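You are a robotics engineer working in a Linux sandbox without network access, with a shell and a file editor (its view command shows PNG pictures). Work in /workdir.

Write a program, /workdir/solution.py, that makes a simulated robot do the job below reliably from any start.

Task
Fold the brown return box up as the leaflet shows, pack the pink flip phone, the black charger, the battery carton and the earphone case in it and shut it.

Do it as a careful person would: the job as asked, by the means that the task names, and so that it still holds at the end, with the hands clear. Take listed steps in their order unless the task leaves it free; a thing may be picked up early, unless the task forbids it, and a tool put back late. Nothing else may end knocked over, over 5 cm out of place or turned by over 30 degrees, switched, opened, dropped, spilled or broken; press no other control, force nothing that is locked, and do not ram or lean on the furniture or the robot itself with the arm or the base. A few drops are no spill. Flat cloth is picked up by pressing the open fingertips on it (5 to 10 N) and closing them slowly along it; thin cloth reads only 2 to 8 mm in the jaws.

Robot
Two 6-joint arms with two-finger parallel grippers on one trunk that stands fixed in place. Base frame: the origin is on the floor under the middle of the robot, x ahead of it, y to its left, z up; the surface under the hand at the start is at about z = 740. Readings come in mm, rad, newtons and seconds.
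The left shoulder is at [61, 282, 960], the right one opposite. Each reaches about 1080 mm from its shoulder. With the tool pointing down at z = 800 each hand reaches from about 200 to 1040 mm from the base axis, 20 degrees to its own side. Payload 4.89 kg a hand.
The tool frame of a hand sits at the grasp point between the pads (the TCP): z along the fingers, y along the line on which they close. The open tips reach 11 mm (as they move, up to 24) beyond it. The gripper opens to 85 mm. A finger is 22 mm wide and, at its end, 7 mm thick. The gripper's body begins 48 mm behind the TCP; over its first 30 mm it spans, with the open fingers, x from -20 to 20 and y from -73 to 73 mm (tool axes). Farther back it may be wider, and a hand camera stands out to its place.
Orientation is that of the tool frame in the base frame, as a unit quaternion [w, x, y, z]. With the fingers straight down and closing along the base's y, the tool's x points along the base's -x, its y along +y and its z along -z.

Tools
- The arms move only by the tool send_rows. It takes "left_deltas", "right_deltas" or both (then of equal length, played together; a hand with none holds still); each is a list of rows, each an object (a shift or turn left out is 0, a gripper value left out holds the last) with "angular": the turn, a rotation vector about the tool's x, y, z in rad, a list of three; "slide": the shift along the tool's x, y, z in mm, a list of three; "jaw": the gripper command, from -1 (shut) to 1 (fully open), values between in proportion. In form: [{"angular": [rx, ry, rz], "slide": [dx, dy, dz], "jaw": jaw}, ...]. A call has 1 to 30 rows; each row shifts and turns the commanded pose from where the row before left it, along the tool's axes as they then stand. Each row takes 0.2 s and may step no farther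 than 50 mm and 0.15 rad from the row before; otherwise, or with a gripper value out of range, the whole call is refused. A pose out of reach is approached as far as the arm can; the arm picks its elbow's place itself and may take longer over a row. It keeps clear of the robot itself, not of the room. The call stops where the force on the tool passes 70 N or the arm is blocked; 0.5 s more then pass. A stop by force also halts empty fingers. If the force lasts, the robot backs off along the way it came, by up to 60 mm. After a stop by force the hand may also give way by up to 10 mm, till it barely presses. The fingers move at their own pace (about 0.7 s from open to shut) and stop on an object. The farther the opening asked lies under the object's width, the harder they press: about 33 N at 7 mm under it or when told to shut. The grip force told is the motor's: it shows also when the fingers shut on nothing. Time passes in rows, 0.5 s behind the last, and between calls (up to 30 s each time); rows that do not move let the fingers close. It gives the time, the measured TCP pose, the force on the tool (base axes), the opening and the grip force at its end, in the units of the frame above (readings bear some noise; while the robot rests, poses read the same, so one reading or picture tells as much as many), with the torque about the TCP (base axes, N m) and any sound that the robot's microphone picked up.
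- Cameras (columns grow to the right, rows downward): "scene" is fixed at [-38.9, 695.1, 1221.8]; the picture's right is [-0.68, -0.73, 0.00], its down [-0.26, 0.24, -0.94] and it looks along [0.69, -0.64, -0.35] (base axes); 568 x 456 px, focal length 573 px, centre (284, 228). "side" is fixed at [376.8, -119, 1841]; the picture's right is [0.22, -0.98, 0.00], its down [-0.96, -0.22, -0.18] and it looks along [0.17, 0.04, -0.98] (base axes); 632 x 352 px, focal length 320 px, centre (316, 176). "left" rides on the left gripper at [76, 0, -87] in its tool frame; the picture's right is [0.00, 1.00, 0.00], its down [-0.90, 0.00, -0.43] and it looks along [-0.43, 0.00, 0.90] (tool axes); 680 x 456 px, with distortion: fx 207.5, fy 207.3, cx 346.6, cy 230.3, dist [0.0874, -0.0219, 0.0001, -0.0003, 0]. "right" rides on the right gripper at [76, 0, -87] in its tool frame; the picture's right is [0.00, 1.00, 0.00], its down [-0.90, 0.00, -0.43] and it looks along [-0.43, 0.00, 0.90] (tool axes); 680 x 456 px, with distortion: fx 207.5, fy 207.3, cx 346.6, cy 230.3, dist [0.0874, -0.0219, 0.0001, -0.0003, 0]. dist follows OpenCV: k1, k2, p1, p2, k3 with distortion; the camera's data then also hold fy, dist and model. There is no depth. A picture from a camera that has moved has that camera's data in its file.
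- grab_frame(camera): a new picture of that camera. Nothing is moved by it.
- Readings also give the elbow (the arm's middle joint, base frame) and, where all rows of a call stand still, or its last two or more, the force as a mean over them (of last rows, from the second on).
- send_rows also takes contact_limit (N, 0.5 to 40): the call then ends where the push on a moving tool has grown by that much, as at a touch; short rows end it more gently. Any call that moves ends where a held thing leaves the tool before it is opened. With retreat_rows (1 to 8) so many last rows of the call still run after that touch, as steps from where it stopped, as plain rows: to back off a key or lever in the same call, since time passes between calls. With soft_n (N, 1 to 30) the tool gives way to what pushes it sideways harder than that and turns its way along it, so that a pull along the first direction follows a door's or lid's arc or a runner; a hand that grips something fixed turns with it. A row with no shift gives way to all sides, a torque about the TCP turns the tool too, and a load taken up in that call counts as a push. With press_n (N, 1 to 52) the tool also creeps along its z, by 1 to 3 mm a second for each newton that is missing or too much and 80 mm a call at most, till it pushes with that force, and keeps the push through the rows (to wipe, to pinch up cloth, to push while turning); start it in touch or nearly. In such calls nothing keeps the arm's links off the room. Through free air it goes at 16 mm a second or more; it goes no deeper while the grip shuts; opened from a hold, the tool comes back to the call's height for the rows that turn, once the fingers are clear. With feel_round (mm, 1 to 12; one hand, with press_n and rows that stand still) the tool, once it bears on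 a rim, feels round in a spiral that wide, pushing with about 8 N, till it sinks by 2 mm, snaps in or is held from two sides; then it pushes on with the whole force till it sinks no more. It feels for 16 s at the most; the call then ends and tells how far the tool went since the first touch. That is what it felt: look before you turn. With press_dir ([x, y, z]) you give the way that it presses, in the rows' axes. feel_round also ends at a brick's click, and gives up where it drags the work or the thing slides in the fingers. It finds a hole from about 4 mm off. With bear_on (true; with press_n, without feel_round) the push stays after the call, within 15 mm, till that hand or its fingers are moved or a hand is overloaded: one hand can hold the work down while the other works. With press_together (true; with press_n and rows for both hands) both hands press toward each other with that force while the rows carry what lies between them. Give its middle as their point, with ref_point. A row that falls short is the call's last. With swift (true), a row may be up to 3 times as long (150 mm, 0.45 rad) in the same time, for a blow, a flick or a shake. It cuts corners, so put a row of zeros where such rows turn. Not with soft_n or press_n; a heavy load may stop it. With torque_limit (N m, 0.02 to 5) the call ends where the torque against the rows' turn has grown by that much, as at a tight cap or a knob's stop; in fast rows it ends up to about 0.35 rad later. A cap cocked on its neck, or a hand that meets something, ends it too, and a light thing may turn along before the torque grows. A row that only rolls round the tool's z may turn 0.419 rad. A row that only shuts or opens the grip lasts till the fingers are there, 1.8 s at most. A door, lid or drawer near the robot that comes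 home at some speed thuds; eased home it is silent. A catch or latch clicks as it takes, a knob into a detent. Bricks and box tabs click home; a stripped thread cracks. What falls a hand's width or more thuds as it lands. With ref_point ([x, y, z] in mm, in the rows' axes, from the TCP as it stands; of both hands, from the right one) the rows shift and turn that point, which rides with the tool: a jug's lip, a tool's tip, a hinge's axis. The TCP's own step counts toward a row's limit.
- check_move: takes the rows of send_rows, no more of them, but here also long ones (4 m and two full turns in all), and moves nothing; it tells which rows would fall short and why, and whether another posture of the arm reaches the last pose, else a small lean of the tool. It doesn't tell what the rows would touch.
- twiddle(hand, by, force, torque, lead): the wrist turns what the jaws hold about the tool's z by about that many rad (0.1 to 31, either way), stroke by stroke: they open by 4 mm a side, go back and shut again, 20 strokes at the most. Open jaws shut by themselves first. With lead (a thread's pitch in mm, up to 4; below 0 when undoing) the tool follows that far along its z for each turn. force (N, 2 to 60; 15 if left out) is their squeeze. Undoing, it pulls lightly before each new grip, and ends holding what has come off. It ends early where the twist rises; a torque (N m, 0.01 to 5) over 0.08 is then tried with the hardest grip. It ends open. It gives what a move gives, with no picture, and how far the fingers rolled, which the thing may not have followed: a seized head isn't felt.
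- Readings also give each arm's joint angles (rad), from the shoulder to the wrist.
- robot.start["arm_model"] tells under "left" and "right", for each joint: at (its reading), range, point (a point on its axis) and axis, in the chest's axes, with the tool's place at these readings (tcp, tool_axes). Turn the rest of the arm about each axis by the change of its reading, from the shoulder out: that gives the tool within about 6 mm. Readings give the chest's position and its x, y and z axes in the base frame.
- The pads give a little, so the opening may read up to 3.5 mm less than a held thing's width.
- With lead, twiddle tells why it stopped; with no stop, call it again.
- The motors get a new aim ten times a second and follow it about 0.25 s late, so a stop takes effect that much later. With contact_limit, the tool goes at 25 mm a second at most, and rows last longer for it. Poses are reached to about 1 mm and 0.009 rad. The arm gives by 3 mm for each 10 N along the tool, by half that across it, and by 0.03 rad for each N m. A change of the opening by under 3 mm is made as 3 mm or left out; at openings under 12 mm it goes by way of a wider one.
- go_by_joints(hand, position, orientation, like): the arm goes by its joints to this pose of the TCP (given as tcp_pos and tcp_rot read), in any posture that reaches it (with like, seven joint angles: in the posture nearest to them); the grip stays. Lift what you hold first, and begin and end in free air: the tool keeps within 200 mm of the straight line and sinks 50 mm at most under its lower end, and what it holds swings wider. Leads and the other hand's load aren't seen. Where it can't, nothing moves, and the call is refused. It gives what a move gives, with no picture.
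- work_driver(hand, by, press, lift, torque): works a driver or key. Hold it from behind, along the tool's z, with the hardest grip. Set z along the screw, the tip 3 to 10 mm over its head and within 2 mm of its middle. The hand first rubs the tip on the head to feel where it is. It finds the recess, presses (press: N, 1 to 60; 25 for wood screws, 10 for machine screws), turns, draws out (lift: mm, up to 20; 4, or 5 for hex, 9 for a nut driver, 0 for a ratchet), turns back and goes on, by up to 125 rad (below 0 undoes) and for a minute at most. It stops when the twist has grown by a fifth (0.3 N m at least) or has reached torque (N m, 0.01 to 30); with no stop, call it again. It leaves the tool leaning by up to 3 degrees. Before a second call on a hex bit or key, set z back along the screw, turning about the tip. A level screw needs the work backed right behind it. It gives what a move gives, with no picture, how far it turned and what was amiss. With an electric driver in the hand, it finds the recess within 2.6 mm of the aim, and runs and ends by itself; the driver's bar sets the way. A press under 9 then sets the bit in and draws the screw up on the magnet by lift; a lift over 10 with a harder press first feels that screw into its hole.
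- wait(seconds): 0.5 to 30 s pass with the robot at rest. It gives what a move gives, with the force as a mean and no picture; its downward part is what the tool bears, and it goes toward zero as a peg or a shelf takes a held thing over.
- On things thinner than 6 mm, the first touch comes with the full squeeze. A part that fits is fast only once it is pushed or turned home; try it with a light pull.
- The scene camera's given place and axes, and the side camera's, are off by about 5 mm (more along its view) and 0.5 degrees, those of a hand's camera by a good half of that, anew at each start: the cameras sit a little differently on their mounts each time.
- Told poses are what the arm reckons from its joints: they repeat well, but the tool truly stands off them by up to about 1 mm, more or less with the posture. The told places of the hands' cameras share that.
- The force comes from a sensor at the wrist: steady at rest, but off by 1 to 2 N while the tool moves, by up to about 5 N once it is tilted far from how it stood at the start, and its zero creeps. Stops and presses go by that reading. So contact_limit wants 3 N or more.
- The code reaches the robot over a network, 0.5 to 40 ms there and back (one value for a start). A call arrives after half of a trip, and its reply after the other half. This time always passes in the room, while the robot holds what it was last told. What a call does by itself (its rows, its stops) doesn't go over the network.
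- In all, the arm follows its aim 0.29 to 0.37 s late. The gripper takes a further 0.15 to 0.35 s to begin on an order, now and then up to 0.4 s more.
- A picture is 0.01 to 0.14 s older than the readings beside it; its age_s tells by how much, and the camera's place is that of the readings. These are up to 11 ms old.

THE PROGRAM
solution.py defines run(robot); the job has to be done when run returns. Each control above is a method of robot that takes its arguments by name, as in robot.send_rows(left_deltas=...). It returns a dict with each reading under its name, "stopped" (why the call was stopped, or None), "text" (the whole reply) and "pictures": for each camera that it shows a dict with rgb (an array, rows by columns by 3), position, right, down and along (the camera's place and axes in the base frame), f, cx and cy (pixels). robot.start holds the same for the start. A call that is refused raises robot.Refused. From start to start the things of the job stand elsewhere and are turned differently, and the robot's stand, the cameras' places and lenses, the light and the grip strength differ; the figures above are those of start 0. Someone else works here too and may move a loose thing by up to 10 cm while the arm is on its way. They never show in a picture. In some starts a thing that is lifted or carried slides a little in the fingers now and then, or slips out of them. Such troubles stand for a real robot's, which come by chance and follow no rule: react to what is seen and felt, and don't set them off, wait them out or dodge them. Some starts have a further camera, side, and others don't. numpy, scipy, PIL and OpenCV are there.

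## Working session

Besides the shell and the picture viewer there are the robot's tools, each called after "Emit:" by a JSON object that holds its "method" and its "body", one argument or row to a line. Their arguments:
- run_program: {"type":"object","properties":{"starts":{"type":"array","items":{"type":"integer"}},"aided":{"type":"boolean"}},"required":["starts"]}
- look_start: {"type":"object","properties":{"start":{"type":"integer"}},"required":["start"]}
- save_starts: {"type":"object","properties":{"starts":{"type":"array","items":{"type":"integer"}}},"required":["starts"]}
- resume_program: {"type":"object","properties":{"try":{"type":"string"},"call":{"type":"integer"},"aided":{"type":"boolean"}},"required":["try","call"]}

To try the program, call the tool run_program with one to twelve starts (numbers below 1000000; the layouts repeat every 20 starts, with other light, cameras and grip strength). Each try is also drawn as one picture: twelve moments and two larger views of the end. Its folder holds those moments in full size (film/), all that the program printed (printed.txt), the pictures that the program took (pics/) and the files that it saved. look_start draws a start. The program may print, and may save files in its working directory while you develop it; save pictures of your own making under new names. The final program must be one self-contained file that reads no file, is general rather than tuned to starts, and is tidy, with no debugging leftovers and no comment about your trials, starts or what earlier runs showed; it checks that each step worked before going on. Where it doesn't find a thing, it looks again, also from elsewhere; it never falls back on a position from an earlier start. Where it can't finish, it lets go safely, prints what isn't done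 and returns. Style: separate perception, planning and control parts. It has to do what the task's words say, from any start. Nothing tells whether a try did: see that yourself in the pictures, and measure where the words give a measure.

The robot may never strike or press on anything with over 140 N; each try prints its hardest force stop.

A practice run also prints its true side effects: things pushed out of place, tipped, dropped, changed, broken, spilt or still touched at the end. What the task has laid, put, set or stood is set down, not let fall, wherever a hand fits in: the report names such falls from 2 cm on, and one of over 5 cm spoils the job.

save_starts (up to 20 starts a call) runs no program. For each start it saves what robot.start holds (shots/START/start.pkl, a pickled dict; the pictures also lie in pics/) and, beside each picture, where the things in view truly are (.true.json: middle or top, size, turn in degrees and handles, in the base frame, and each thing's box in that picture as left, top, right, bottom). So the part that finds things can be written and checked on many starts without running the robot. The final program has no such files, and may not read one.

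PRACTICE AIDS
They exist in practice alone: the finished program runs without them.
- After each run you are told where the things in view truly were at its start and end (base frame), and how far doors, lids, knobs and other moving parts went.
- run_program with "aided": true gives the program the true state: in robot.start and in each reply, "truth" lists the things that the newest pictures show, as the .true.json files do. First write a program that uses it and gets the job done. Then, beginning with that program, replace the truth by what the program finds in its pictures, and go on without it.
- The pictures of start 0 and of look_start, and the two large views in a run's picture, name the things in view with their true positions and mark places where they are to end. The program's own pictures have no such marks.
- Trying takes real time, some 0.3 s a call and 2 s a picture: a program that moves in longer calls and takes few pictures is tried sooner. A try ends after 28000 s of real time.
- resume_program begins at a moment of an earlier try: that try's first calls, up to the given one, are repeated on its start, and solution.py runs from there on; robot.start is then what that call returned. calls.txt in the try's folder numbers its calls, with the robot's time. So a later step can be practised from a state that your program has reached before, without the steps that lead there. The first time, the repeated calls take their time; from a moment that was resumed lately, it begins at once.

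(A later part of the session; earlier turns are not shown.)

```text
truly, parts that move: brown return box right front ear turns from 90 (shut) to 0 (open) degrees: -0 at the start, -52.8 to 168.9 on the way, 89.5 at the end; brown return box right side turns from 90 (shut) to 0 (open) degrees: 0 at the start, 0 to 152.9 on the way, 89.4 at the end; brown return box left front ear turns from 90 (shut) to 0 (open) degrees: -0 at the start, -47.8 to 169.8 on the way, 89.5 at the end; brown return box left side turns from 90 (shut) to 0 (open) degrees: 0 at the start, 0 to 151.4 on the way, 89.3 at the end; brown return box right back ear turns from 90 (shut) to 0 (open) degrees: 0 at the start, -52.7 to 167.7 on the way, 89.3 at the end; brown return box inner wall turns from 90 (shut) to 0 (open) degrees: 0 at the start, -1.8 to 108.8 on the way, 87.9 at the end; brown return box wall top turns from 90 (shut) to 0 (open) degrees: -0 at the start, -1.1 to 98.4 on the way, 91.1 at the end; brown return box front wall turns from 90 (shut) to 0 (open) degrees: -0 at the start, -0 to 90.7 on the way, 89.3 at the end
The box is folded, packed and shut.

start 9349: the program ran to its end; ended at 714 s after 436 calls; force stops 0; side effects: none; picture: runs/046_start9349/film.png
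truly, at the start (base frame, mm): brown return box middle [629.0, -100.0, 741.0], turned -83.0 degrees; pink flip phone middle [537.0, 186.0, 749.0], turned -157.0 degrees; brown return box inside top [631.0, -100.0, 743.0], turned -83.0 degrees; black charger middle [764.0, 135.0, 751.0], turned -138.0 degrees; battery carton middle [707.0, -325.0, 748.0], turned -56.0 degrees; earphone case middle [620.0, -394.0, 750.0], turned -144.0 degrees; brown return box right front ear middle [554.0, -224.0, 741.0], turned to -0.0 degrees (shut 90.0, open 0.0); brown return box left side middle [615.0, 12.0, 741.0], turned to 0.0 degrees (shut 90.0, open 0.0); brown return box right side middle [644.0, -212.0, 741.0], turned to 0.0 degrees (shut 90.0, open 0.0); brown return box left back ear middle [702.0, 23.0, 741.0], turned to 0.0 degrees (shut 90.0, open 0.0); brown return box left front ear middle [525.0, 0.0, 741.0], turned to -0.0 degrees (shut 90.0, open 0.0); brown return box left lid wing middle [788.0, 24.0, 741.0], turned to 0.0 degrees (shut 90.0, open 0.0); brown return box right back ear middle [731.0, -201.0, 741.0], turned to 0.0 degrees (shut 90.0, open 0.0); brown return box wall top middle [517.0, -115.0, 741.0], turned to -0.0 degrees (shut 90.0, open 0.0); brown return box inner wall middle [493.0, -118.0, 741.0], turned to -0.0 degrees (shut 90.0, open 0.0); brown return box front wall middle [542.0, -111.0, 741.0], turned to -0.0 degrees (shut 90.0, open 0.0)
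truly, at the end (base frame, mm): brown return box middle [568.0, -67.0, 741.0], turned -92.0 degrees; pink flip phone middle [553.0, -36.0, 752.0], turned 178.0 degrees; brown return box inside top [570.0, -67.0, 743.0], turned -92.0 degrees; black charger middle [545.0, -116.0, 754.0], turned 178.0 degrees; battery carton middle [599.0, -29.0, 751.0], turned -2.0 degrees; earphone case middle [593.0, -110.0, 753.0], turned -161.0 degrees; brown return box right side middle [566.0, -159.0, 763.0], turned to 89.2 degrees (shut 90.0, open 0.0); brown return box right lid wing middle [570.0, -155.0, 768.0], turned to 88.4 degrees (shut 90.0, open 0.0); blue charging lead middle [756.0, 486.0, 742.0]; brown return box right front ear middle [503.0, -130.0, 763.0], turned to 89.5 degrees (shut 90.0, open 0.0); brown return box right back ear middle [630.0, -136.0, 763.0], turned to 89.3 degrees (shut 90.0, open 0.0); yellow charging lead middle [756.0, 595.0, 742.0]; brown return box wall top middle [504.0, -65.0, 785.0], turned to 87.2 degrees (shut 90.0, open 0.0); brown return box lid middle [575.0, -67.0, 784.0], turned to 93.5 degrees (shut 90.0, open 0.0); brown return box lid flap middle [513.0, -66.0, 766.0], turned to 86.0 degrees (shut 90.0, open 0.0); brown return box inner wall middle [508.0, -65.0, 764.0], turned to 91.9 degrees (shut 90.0, open 0.0)
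truly, parts that move: brown return box right front ear turns from 90 (shut) to 0 (open) degrees: -0 at the start, -52.6 to 169.2 on the way, 89.5 at the end; brown return box left side turns from 90 (shut) to 0 (open) degrees: 0 at the start, 0 to 151.2 on the way, 89.2 at the end; brown return box right side turns from 90 (shut) to 0 (open) degrees: 0 at the start, 0 to 152.6 on the way, 89.2 at the end; brown return box left back ear turns from 90 (shut) to 0 (open) degrees: 0 at the start, -46.7 to 170.2 on the way, 89.3 at the end; brown return box left front ear turns from 90 (shut) to 0 (open) degrees: -0 at the start, -46.8 to 169.6 on the way, 89.5 at the end; brown return box left lid wing turns from 90 (shut) to 0 (open) degrees: 0 at the start, 0 to 155.3 on the way, 88.4 at the end; brown return box right back ear turns from 90 (shut) to 0 (open) degrees: 0 at the start, -52.6 to 170.4 on the way, 89.3 at the end; brown return box wall top turns from 90 (shut) to 0 (open) degrees: -0 at the start, -0.7 to 98.4 on the way, 87.2 at the end
stand up and lock the front wall: the inner wall does not lie against the front wall
stand up and lock the front wall: the box is not where it was
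The box is folded, packed and shut.

start 5031: the program ran to its end; ended at 698 s after 415 calls; force stops 0; side effects: none; picture: runs/046_start5031/film.png
truly, at the start (base frame, mm): brown return box middle [580.0, -22.0, 741.0], turned -94.0 degrees; pink flip phone middle [573.0, 289.0, 749.0], turned -5.0 degrees; brown return box inside top [582.0, -23.0, 743.0], turned -94.0 degrees; black charger middle [573.0, 171.0, 751.0], turned -111.0 degrees; battery carton middle [767.0, -264.0, 748.0], turned 127.0 degrees; earphone case middle [563.0, -280.0, 750.0], turned 165.0 degrees; brown return box right back ear middle [659.0, -142.0, 741.0], turned to 0.0 degrees (shut 90.0, open 0.0); brown return box right lid wing middle [746.0, -139.0, 741.0], turned to 0.0 degrees (shut 90.0, open 0.0); brown return box left back ear middle [676.0, 83.0, 741.0], turned to 0.0 degrees (shut 90.0, open 0.0); brown return box left side middle [589.0, 90.0, 741.0], turned to 0.0 degrees (shut 90.0, open 0.0); brown return box right side middle [571.0, -135.0, 741.0], turned to 0.0 degrees (shut 90.0, open 0.0); blue charging lead middle [706.0, 586.0, 742.0]; brown return box left front ear middle [499.0, 97.0, 741.0], turned to -0.0 degrees (shut 90.0, open 0.0); brown return box left lid wing middle [761.0, 67.0, 741.0], turned to 0.0 degrees (shut 90.0, open 0.0); blue pin plug middle [800.0, 559.0, 744.0], turned -90.0 degrees; leaflet middle [994.0, 251.0, 873.0], turned -90.0 degrees
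truly, at the end (base frame, mm): brown return box middle [551.0, -19.0, 741.0], turned -93.0 degrees; pink flip phone middle [537.0, 12.0, 752.0], turned -4.0 degrees; brown return box inside top [553.0, -19.0, 743.0], turned -93.0 degrees; black charger middle [527.0, -68.0, 754.0], turned 176.0 degrees; battery carton middle [583.0, 17.0, 751.0], turned 177.0 degrees; earphone case middle [577.0, -64.0, 753.0], turned 148.0 degrees; blue charging lead middle [706.0, 586.0, 742.0]; ferrite rod middle [634.0, -685.0, 754.0], turned -90.0 degrees; brown return box right side middle [546.0, -110.0, 763.0], turned to 89.3 degrees (shut 90.0, open 0.0); brown return box right lid wing middle [551.0, -107.0, 767.0], turned to 88.0 degrees (shut 90.0, open 0.0); brown return box right front ear middle [484.0, -80.0, 763.0], turned to 89.5 degrees (shut 90.0, open 0.0); blue pin plug middle [800.0, 559.0, 744.0], turned -90.0 degrees; yellow charging lead middle [706.0, 695.0, 742.0]; square speaker middle [762.0, -679.0, 777.0], turned -90.0 degrees; brown return box right back ear middle [611.0, -90.0, 763.0], turned to 89.4 degrees (shut 90.0, open 0.0); brown return box left side middle [557.0, 73.0, 763.0], turned to 89.3 degrees (shut 90.0, open 0.0)
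truly, parts that move: brown return box right back ear turns from 90 (shut) to 0 (open) degrees: 0 at the start, -51.4 to 168.2 on the way, 89.4 at the end; brown return box right lid wing turns from 90 (shut) to 0 (open) degrees: 0 at the start, 0 to 153.3 on the way, 88 at the end; brown return box left back ear turns from 90 (shut) to 0 (open) degrees: 0 at the start, -49.2 to 169 on the way, 89.4 at the end; brown return box left side turns from 90 (shut) to 0 (open) degrees: 0 at the start, 0 to 151.9 on the way, 89.3 at the end; brown return box right side turns from 90 (shut) to 0 (open) degrees: 0 at the start, 0 to 152.7 on the way, 89.3 at the end; brown return box left front ear turns from 90 (shut) to 0 (open) degrees: -0 at the start, -49.2 to 169 on the way, 89.5 at the end; brown return box left lid wing turns from 90 (shut) to 0 (open) degrees: 0 at the start, 0 to 155.1 on the way, 88.4 at the end; brown return box right front ear turns from 90 (shut) to 0 (open) degrees: -0 at the start, -51.5 to 170 on the way, 89.5 at the end
The box is folded, packed and shut.

start 8892: the program ran to its end; ended at 692 s after 406 calls; force stops 0; side effects: none; picture: runs/046_start8892/film.png
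truly, at the start (base frame, mm): brown return box middle [596.0, 53.0, 741.0], turned -117.0 degrees; pink flip phone middle [462.0, 259.0, 749.0], turned 103.0 degrees; brown return box inside top [597.0, 52.0, 743.0], turned -117.0 degrees; black charger middle [639.0, 378.0, 751.0], turned -14.0 degrees; battery carton middle [508.0, -146.0, 748.0], turned -91.0 degrees; earphone case middle [440.0, -231.0, 750.0], turned -160.0 degrees; brown return box right side middle [544.0, -48.0, 741.0], turned to 0.0 degrees (shut 90.0, open 0.0); brown return box right back ear middle [622.0, -88.0, 741.0], turned to 0.0 degrees (shut 90.0, open 0.0); brown return box right front ear middle [464.0, -6.0, 741.0], turned to -0.0 degrees (shut 90.0, open 0.0); brown return box right lid wing middle [704.0, -118.0, 741.0], turned to 0.0 degrees (shut 90.0, open 0.0); brown return box left front ear middle [567.0, 195.0, 741.0], turned to -0.0 degrees (shut 90.0, open 0.0); brown return box back wall middle [674.0, 12.0, 741.0], turned to -0.0 degrees (shut 90.0, open 0.0); brown return box left side middle [648.0, 153.0, 741.0], turned to 0.0 degrees (shut 90.0, open 0.0); brown return box front wall middle [517.0, 93.0, 741.0], turned to -0.0 degrees (shut 90.0, open 0.0); leaflet middle [949.0, 349.0, 873.0], turned -90.0 degrees; brown return box lid middle [748.0, -25.0, 741.0], turned to -0.0 degrees (shut 90.0, open 0.0)
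truly, at the end (base frame, mm): brown return box middle [504.0, 58.0, 741.0], turned -93.0 degrees; pink flip phone middle [489.0, 89.0, 752.0], turned -4.0 degrees; brown return box inside top [505.0, 58.0, 743.0], turned -93.0 degrees; black charger middle [478.0, 9.0, 754.0], turned 176.0 degrees; battery carton middle [535.0, 93.0, 751.0], turned 177.0 degrees; earphone case middle [525.0, 15.0, 753.0], turned 167.0 degrees; ferrite rod middle [584.0, -585.0, 754.0], turned -90.0 degrees; square speaker middle [711.0, -579.0, 777.0], turned -90.0 degrees; brown return box left side middle [509.0, 149.0, 763.0], turned to 89.7 degrees (shut 90.0, open 0.0); brown return box left lid wing middle [514.0, 145.0, 768.0], turned to 89.6 degrees (shut 90.0, open 0.0); radio parts board middle [620.0, -677.0, 757.0], turned -90.0 degrees; brown return box left front ear middle [444.0, 126.0, 763.0], turned to 89.5 degrees (shut 90.0, open 0.0); amplifier board middle [704.0, -663.0, 783.0], turned -90.0 degrees; brown return box left back ear middle [571.0, 121.0, 763.0], turned to 89.3 degrees (shut 90.0, open 0.0); blue charging lead middle [656.0, 685.0, 742.0]; brown return box wall top middle [440.0, 62.0, 784.0], turned to 92.2 degrees (shut 90.0, open 0.0)
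truly, parts that move: brown return box right side turns from 90 (shut) to 0 (open) degrees: 0 at the start, 0 to 151.6 on the way, 89.5 at the end; brown return box right back ear turns from 90 (shut) to 0 (open) degrees: 0 at the start, -48.2 to 168.8 on the way, 89.3 at the end; brown return box right front ear turns from 90 (shut) to 0 (open) degrees: -0 at the start, -48.3 to 169.9 on the way, 89.5 at the end; brown return box right lid wing turns from 90 (shut) to 0 (open) degrees: 0 at the start, 0 to 155.1 on the way, 88.8 at the end; brown return box left front ear turns from 90 (shut) to 0 (open) degrees: -0 at the start, -56.1 to 168.5 on the way, 89.5 at the end; brown return box back wall turns from 90 (shut) to 0 (open) degrees: -0 at the start, -0.3 to 90.6 on the way, 87.1 at the end; brown return box left side turns from 90 (shut) to 0 (open) degrees: 0 at the start, 0 to 153.8 on the way, 89.7 at the end; brown return box front wall turns from 90 (shut) to 0 (open) degrees: -0 at the start, -0 to 90.7 on the way, 89.3 at the end
The box is folded, packed and shut.

start 3673: the program ran to its end; ended at 698 s after 419 calls; force stops 0; side effects: none; picture: runs/046_start3673/film.png
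truly, at the start (base frame, mm): brown return box middle [570.0, -44.0, 741.0], turned -93.0 degrees; pink flip phone middle [455.0, 227.0, 749.0], turned 83.0 degrees; brown return box inside top [572.0, -44.0, 743.0], turned -93.0 degrees; black charger middle [615.0, 269.0, 751.0], turned -104.0 degrees; battery carton middle [564.0, -245.0, 748.0], turned 80.0 degrees; earphone case middle [407.0, -286.0, 750.0], turned -139.0 degrees; brown return box left side middle [577.0, 69.0, 741.0], turned to 0.0 degrees (shut 90.0, open 0.0); brown return box left back ear middle [664.0, 63.0, 741.0], turned to 0.0 degrees (shut 90.0, open 0.0); brown return box left front ear middle [487.0, 74.0, 741.0], turned to -0.0 degrees (shut 90.0, open 0.0); brown return box left lid wing middle [750.0, 48.0, 741.0], turned to 0.0 degrees (shut 90.0, open 0.0); brown return box right side middle [563.0, -157.0, 741.0], turned to 0.0 degrees (shut 90.0, open 0.0); brown return box right front ear middle [473.0, -152.0, 741.0], turned to -0.0 degrees (shut 90.0, open 0.0); brown return box right back ear middle [651.0, -162.0, 741.0], turned to 0.0 degrees (shut 90.0, open 0.0); leaflet middle [894.0, 251.0, 873.0], turned -90.0 degrees; brown return box back wall middle [658.0, -50.0, 741.0], turned to -0.0 degrees (shut 90.0, open 0.0); brown return box front wall middle [482.0, -39.0, 741.0], turned to -0.0 degrees (shut 90.0, open 0.0)
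truly, at the end (base frame, mm): brown return box middle [457.0, -41.0, 741.0], turned -92.0 degrees; pink flip phone middle [440.0, -10.0, 752.0], turned -2.0 degrees; brown return box inside top [458.0, -41.0, 743.0], turned -92.0 degrees; black charger middle [435.0, -89.0, 754.0], turned 178.0 degrees; battery carton middle [487.0, -4.0, 751.0], turned -2.0 degrees; earphone case middle [482.0, -85.0, 753.0], turned -156.0 degrees; blue charging lead middle [606.0, 585.0, 742.0]; ferrite rod middle [534.0, -685.0, 754.0], turned -90.0 degrees; blue pin plug middle [700.0, 559.0, 744.0], turned -90.0 degrees; square speaker middle [661.0, -679.0, 777.0], turned -90.0 degrees; brown return box right side middle [453.0, -133.0, 763.0], turned to 89.5 degrees (shut 90.0, open 0.0); brown return box right lid wing middle [458.0, -129.0, 767.0], turned to 88.6 degrees (shut 90.0, open 0.0); blue wide plug middle [696.0, 611.0, 744.0], turned -90.0 degrees; yellow charging lead middle [606.0, 695.0, 742.0]; brown return box right back ear middle [518.0, -111.0, 763.0], turned to 89.3 degrees (shut 90.0, open 0.0); yellow pin plug middle [700.0, 669.0, 744.0], turned -90.0 degrees
truly, parts that move: brown return box left side turns from 90 (shut) to 0 (open) degrees: 0 at the start, 0 to 153.6 on the way, 89.5 at the end; brown return box left back ear turns from 90 (shut) to 0 (open) degrees: 0 at the start, -56.2 to 168.4 on the way, 89.3 at the end; brown return box left front ear turns from 90 (shut) to 0 (open) degrees: -0 at the start, -56.3 to 169.6 on the way, 89.5 at the end; brown return box left lid wing turns from 90 (shut) to 0 (open) degrees: 0 at the start, 0 to 156 on the way, 90.2 at the end; brown return box right side turns from 90 (shut) to 0 (open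) degrees: 0 at the start, 0 to 153.4 on the way, 89.5 at the end; brown return box right front ear turns from 90 (shut) to 0 (open) degrees: -0 at the start, -56 to 169.5 on the way, 89.5 at the end; brown return box right back ear turns from 90 (shut) to 0 (open) degrees: 0 at the start, -55.9 to 168.8 on the way, 89.3 at the end; brown return box back wall turns from 90 (shut) to 0 (open) degrees: -0 at the start, -0.1 to 90.6 on the way, 87.1 at the end
The box is folded, packed and shut.

start 6455: the program ran to its end; ended at 639 s after 395 calls; force stops 0; side effects: none; picture: runs/046_start6455/film.png
truly, at the start (base frame, mm): brown return box middle [595.0, 12.0, 741.0], turned -101.0 degrees; pink flip phone middle [602.0, 292.0, 749.0], turned 19.0 degrees; brown return box inside top [597.0, 11.0, 743.0], turned -101.0 degrees; black charger middle [749.0, 368.0, 751.0], turned -152.0 degrees; battery carton middle [746.0, -255.0, 748.0], turned -122.0 degrees; earphone case middle [642.0, -206.0, 750.0], turned -27.0 degrees; brown return box left front ear middle [528.0, 140.0, 741.0], turned to -0.0 degrees (shut 90.0, open 0.0); brown return box left side middle [617.0, 123.0, 741.0], turned to 0.0 degrees (shut 90.0, open 0.0); brown return box right back ear middle [660.0, -116.0, 741.0], turned to 0.0 degrees (shut 90.0, open 0.0); brown return box right side middle [574.0, -99.0, 741.0], turned to 0.0 degrees (shut 90.0, open 0.0); brown return box right lid wing middle [746.0, -123.0, 741.0], turned to 0.0 degrees (shut 90.0, open 0.0); brown return box left back ear middle [703.0, 106.0, 741.0], turned to 0.0 degrees (shut 90.0, open 0.0); brown return box right front ear middle [485.0, -82.0, 741.0], turned to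 -0.0 degrees (shut 90.0, open 0.0); brown return box front wall middle [509.0, 29.0, 741.0], turned to -0.0 degrees (shut 90.0, open 0.0); brown return box wall top middle [484.0, 33.0, 741.0], turned to -0.0 degrees (shut 90.0, open 0.0); brown return box inner wall middle [460.0, 38.0, 741.0], turned to 0.0 degrees (shut 90.0, open 0.0)
truly, at the end (base frame, mm): brown return box middle [555.0, 14.0, 741.0], turned -93.0 degrees; pink flip phone middle [540.0, 46.0, 752.0], turned -2.0 degrees; brown return box inside top [557.0, 14.0, 743.0], turned -93.0 degrees; black charger middle [531.0, -33.0, 754.0], turned 178.0 degrees; battery carton middle [588.0, 51.0, 751.0], turned 178.0 degrees; earphone case middle [580.0, -30.0, 753.0], turned -59.0 degrees; ferrite rod middle [634.0, -635.0, 754.0], turned -90.0 degrees; blue charging lead middle [706.0, 635.0, 742.0]; square speaker middle [761.0, -629.0, 777.0], turned -90.0 degrees; brown return box left side middle [559.0, 106.0, 763.0], turned to 89.6 degrees (shut 90.0, open 0.0); brown return box left lid wing middle [563.0, 101.0, 768.0], turned to 87.4 degrees (shut 90.0, open 0.0); brown return box left front ear middle [494.0, 81.0, 763.0], turned to 89.5 degrees (shut 90.0, open 0.0); brown return box right side middle [551.0, -78.0, 763.0], turned to 89.7 degrees (shut 90.0, open 0.0); brown return box right lid wing middle [556.0, -74.0, 768.0], turned to 88.0 degrees (shut 90.0, open 0.0); radio parts board middle [670.0, -727.0, 757.0], turned -90.0 degrees; blue pin plug middle [800.0, 609.0, 744.0], turned -90.0 degrees
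truly, parts that move: brown return box left front ear turns from 90 (shut) to 0 (open) degrees: -0 at the start, -45.5 to 169.4 on the way, 89.5 at the end; brown return box left side turns from 90 (shut) to 0 (open) degrees: 0 at the start, 0 to 150.7 on the way, 89.6 at the end; brown return box right back ear turns from 90 (shut) to 0 (open) degrees: 0 at the start, -51.3 to 168.7 on the way, 89.3 at the end; brown return box right side turns from 90 (shut) to 0 (open) degrees: 0 at the start, 0 to 152.2 on the way, 89.7 at the end; brown return box right lid wing turns from 90 (shut) to 0 (open) degrees: 0 at the start, 0 to 153.4 on the way, 88 at the end; brown return box left back ear turns from 90 (shut) to 0 (open) degrees: 0 at the start, -45.5 to 169 on the way, 89.3 at the end; brown return box right front ear turns from 90 (shut) to 0 (open) degrees: -0 at the start, -51.3 to 169.6 on the way, 89.5 at the end; brown return box front wall turns from 90 (shut) to 0 (open) degrees: -0 at the start, -0 to 90.7 on the way, 89.3 at the end
The box is folded, packed and shut.

start 1237: the program ran to its end; ended at 689 s after 401 calls; force stops 0; side effects: none; picture: runs/046_start1237/film.png
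truly, at the start (base frame, mm): brown return box middle [543.0, -46.0, 741.0], turned -73.0 degrees; pink flip phone middle [465.0, 166.0, 749.0], turned -95.0 degrees; brown return box inside top [545.0, -46.0, 743.0], turned -73.0 degrees; black charger middle [632.0, 248.0, 751.0], turned 134.0 degrees; battery carton middle [597.0, -282.0, 748.0], turned 173.0 degrees; earphone case middle [731.0, -208.0, 750.0], turned -87.0 degrees; brown return box left back ear middle [594.0, 88.0, 741.0], turned to 0.0 degrees (shut 90.0, open 0.0); brown return box right back ear middle [660.0, -128.0, 741.0], turned to 0.0 degrees (shut 90.0, open 0.0); brown return box right side middle [577.0, -154.0, 741.0], turned to 0.0 degrees (shut 90.0, open 0.0); brown return box left lid wing middle [679.0, 104.0, 741.0], turned to 0.0 degrees (shut 90.0, open 0.0); brown return box left side middle [510.0, 62.0, 741.0], turned to 0.0 degrees (shut 90.0, open 0.0); brown return box right front ear middle [490.0, -181.0, 741.0], turned to -0.0 degrees (shut 90.0, open 0.0); brown return box right lid wing middle [740.0, -93.0, 741.0], turned to 0.0 degrees (shut 90.0, open 0.0); brown return box back wall middle [628.0, -20.0, 741.0], turned to -0.0 degrees (shut 90.0, open 0.0); brown return box lid middle [707.0, 4.0, 741.0], turned to -0.0 degrees (shut 90.0, open 0.0); brown return box left front ear middle [424.0, 35.0, 741.0], turned to -0.0 degrees (shut 90.0, open 0.0)
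truly, at the end (base frame, mm): brown return box middle [505.0, -44.0, 741.0], turned -92.0 degrees; pink flip phone middle [490.0, -12.0, 752.0], turned 178.0 degrees; brown return box inside top [507.0, -45.0, 743.0], turned -92.0 degrees; black charger middle [481.0, -93.0, 754.0], turned -2.0 degrees; battery carton middle [537.0, -8.0, 751.0], turned 178.0 degrees; earphone case middle [529.0, -88.0, 753.0], turned -104.0 degrees; blue charging lead middle [656.0, 586.0, 742.0]; ferrite rod middle [584.0, -685.0, 754.0], turned -90.0 degrees; brown return box right side middle [502.0, -136.0, 763.0], turned to 90.1 degrees (shut 90.0, open 0.0); brown return box right lid wing middle [506.0, -132.0, 767.0], turned to 89.3 degrees (shut 90.0, open 0.0); blue pin plug middle [750.0, 559.0, 744.0], turned -90.0 degrees; brown return box right front ear middle [439.0, -106.0, 763.0], turned to 89.5 degrees (shut 90.0, open 0.0); square speaker middle [712.0, -679.0, 777.0], turned -90.0 degrees; brown return box right back ear middle [566.0, -114.0, 763.0], turned to 89.3 degrees (shut 90.0, open 0.0); yellow charging lead middle [656.0, 695.0, 742.0]; blue wide plug middle [746.0, 611.0, 744.0], turned -90.0 degrees
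truly, parts that move: brown return box left back ear turns from 90 (shut) to 0 (open) degrees: 0 at the start, -51.5 to 169.2 on the way, 89.3 at the end; brown return box right back ear turns from 90 (shut) to 0 (open) degrees: 0 at the start, -54.9 to 169.2 on the way, 89.3 at the end; brown return box right side turns from 90 (shut) to 0 (open) degrees: 0 at the start, 0 to 153.5 on the way, 90.1 at the end; brown return box left lid wing turns from 90 (shut) to 0 (open) degrees: 0 at the start, 0 to 154.4 on the way, 89.5 at the end; brown return box left side turns from 90 (shut) to 0 (open) degrees: 0 at the start, 0 to 152.5 on the way, 90 at the end; brown return box right front ear turns from 90 (shut) to 0 (open) degrees: -0 at the start, -55 to 170.3 on the way, 89.5 at the end; brown return box right lid wing turns from 90 (shut) to 0 (open) degrees: 0 at the start, 0 to 154.9 on the way, 89.3 at the end; brown return box back wall turns from 90 (shut) to 0 (open) degrees: -0 at the start, -0.1 to 90.6 on the way, 87.1 at the end
The box is folded, packed and shut.

start 7019: the program ran to its end; ended at 677 s after 426 calls; force stops 0; side effects: none; picture: runs/046_start7019/film.png
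truly, at the start (base frame, mm): brown return box middle [602.0, -9.0, 741.0], turned -100.0 degrees; pink flip phone middle [602.0, 296.0, 749.0], turned -145.0 degrees; brown return box inside top [603.0, -9.0, 743.0], turned -100.0 degrees; black charger middle [644.0, 172.0, 751.0], turned 97.0 degrees; battery carton middle [472.0, -194.0, 748.0], turned -139.0 degrees; earphone case middle [686.0, -248.0, 750.0], turned 37.0 degrees; brown return box right back ear middle [669.0, -135.0, 741.0], turned to 0.0 degrees (shut 90.0, open 0.0); brown return box right side middle [583.0, -121.0, 741.0], turned to 0.0 degrees (shut 90.0, open 0.0); brown return box right lid wing middle [756.0, -140.0, 741.0], turned to 0.0 degrees (shut 90.0, open 0.0); brown return box left front ear middle [532.0, 118.0, 741.0], turned to -0.0 degrees (shut 90.0, open 0.0); brown return box left side middle [621.0, 102.0, 741.0], turned to 0.0 degrees (shut 90.0, open 0.0); brown return box right front ear middle [494.0, -105.0, 741.0], turned to -0.0 degrees (shut 90.0, open 0.0); brown return box left back ear middle [707.0, 87.0, 741.0], turned to 0.0 degrees (shut 90.0, open 0.0); brown return box back wall middle [689.0, -24.0, 741.0], turned to -0.0 degrees (shut 90.0, open 0.0); brown return box lid middle [770.0, -38.0, 741.0], turned to -0.0 degrees (shut 90.0, open 0.0); square speaker middle [712.0, -679.0, 777.0], turned -90.0 degrees
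truly, at the end (base frame, mm): brown return box middle [505.0, -4.0, 741.0], turned -93.0 degrees; pink flip phone middle [490.0, 28.0, 752.0], turned 177.0 degrees; brown return box inside top [507.0, -5.0, 743.0], turned -93.0 degrees; black charger middle [484.0, -54.0, 754.0], turned -2.0 degrees; battery carton middle [536.0, 34.0, 751.0], turned 177.0 degrees; earphone case middle [527.0, -48.0, 753.0], turned 5.0 degrees; blue charging lead middle [656.0, 586.0, 742.0]; ferrite rod middle [584.0, -685.0, 754.0], turned -90.0 degrees; blue pin plug middle [750.0, 559.0, 744.0], turned -90.0 degrees; square speaker middle [712.0, -679.0, 777.0], turned -90.0 degrees; brown return box right side middle [501.0, -96.0, 763.0], turned to 89.4 degrees (shut 90.0, open 0.0); yellow charging lead middle [656.0, 695.0, 742.0]; brown return box right lid wing middle [506.0, -92.0, 768.0], turned to 88.7 degrees (shut 90.0, open 0.0); blue wide plug middle [746.0, 611.0, 744.0], turned -90.0 degrees; brown return box left side middle [509.0, 87.0, 763.0], turned to 89.6 degrees (shut 90.0, open 0.0); brown return box left lid wing middle [514.0, 83.0, 768.0], turned to 88.1 degrees (shut 90.0, open 0.0)
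truly, parts that move: brown return box right back ear turns from 90 (shut) to 0 (open) degrees: 0 at the start, -50 to 167.9 on the way, 89.3 at the end; brown return box right side turns from 90 (shut) to 0 (open) degrees: 0 at the start, 0 to 151.9 on the way, 89.4 at the end; brown return box right lid wing turns from 90 (shut) to 0 (open) degrees: 0 at the start, 0 to 154.9 on the way, 88.7 at the end; brown return box left front ear turns from 90 (shut) to 0 (open) degrees: -0 at the start, -53.7 to 168.8 on the way, 89.5 at the end; brown return box left side turns from 90 (shut) to 0 (open) degrees: 0 at the start, 0 to 153.1 on the way, 89.6 at the end; brown return box right front ear turns from 90 (shut) to 0 (open) degrees: -0 at the start, -50 to 168.5 on the way, 89.5 at the end; brown return box left back ear turns from 90 (shut) to 0 (open) degrees: 0 at the start, -53.7 to 168.6 on the way, 89.3 at the end; brown return box back wall turns from 90 (shut) to 0 (open) degrees: -0 at the start, -0.3 to 90.6 on the way, 87.1 at the end
The box is folded, packed and shut.
```

```bash
cd /workdir && ls runs/046_start4561 runs/046_start4561/film; cat > w/ends.py <<'EOF'
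import sys,glob,cv2,numpy as np
ims=[]
for d in sorted(glob.glob(f'/workdir/runs/{sys.argv[1]}_start*')):
    f=cv2.imread(d+'/film.png'); im=f[600:1000,70:570].copy()
    im=cv2.resize(im,(400,320),interpolation=cv2.INTER_AREA)
    cv2.putText(im,d.split('start')[-1],(5,22),0,.8,(0,255,255),2); ims.append(im)
while len(ims)%4: ims.append(np.zeros_like(ims[0]))
cv2.imwrite(f'/workdir/w/ends_{sys.argv[1]}.png',np.vstack([np.hstack(ims[i:i+4]) for i in range(0,len(ims),4)]))
EOF
python3 w/ends.py 046
```

```text
runs/046_start4561:
calls.txt
film
film.png
pics
printed.txt
solution.py

runs/046_start4561/film:
00_0s.png
01_25s.png
02_58s.png
03_84s.png
04_111s.png
05_165s.png
06_210s.png
07_293s.png
08_363s.png
09_451s.png
10_626s.png
11_676s.png
```

View /workdir/w/ends_046.png

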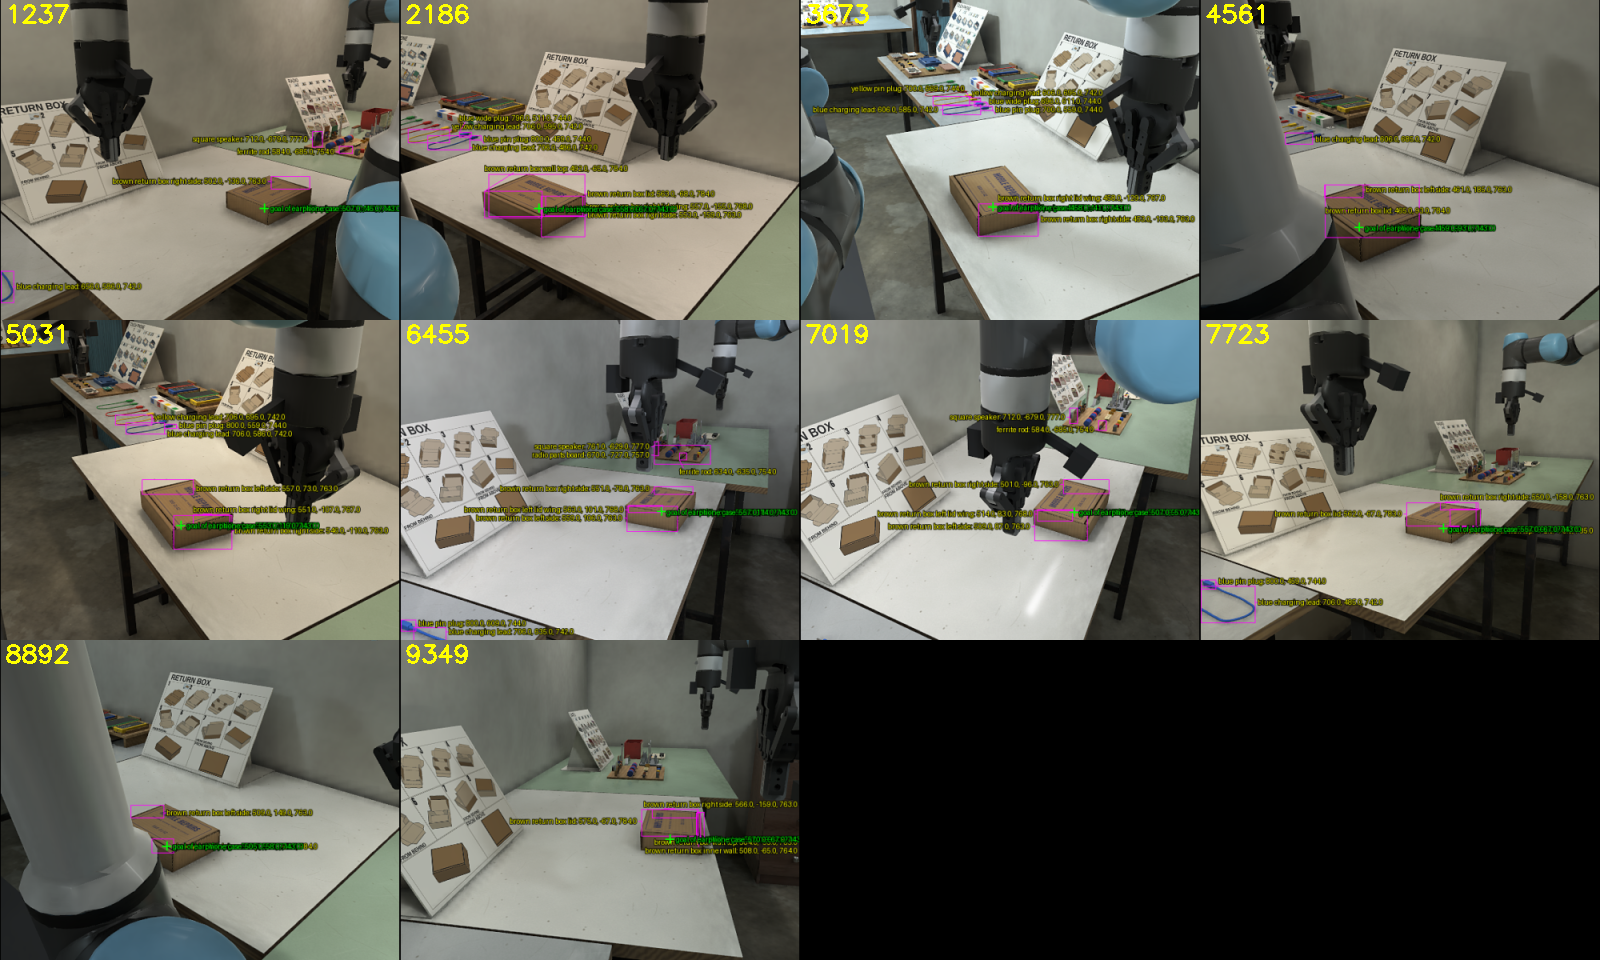

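```bash
cd /workdir && ls runs/046_start4561/pics | tail -14 | tr '\n' ' '; cat > w/close.py <<'EOF'
import sys,glob,cv2,numpy as np
ims=[]
for d in sorted(glob.glob(f'/workdir/runs/{sys.argv[1]}_start*')):
    L=sorted(glob.glob(d+'/pics/*_left.png')+glob.glob(d+'/pics/*_left.jpg'))
    for f in (L[-3],L[-1]):
        im=cv2.imread(f); im=cv2.resize(im[0:330,120:560],(400,300),interpolation=cv2.INTER_AREA)
        cv2.putText(im,d.split('start')[-1],(5,22),0,.8,(0,255,255),2); ims.append(im)
while len(ims)%4: ims.append(np.zeros_like(ims[0]))
cv2.imwrite(f'/workdir/w/close_{sys.argv[1]}.png',np.vstack([np.hstack(ims[i:i+4]) for i in range(0,len(ims),4)]))
EOF
python3 w/close.py 046
```

```text
410_right.json 410_right.png 417_left.json 417_left.png 418_right.json 418_right.png 424_left.json 424_left.png 425_right.json 425_right.png 451_left.json 451_left.png 452_right.json 452_right.png 
```

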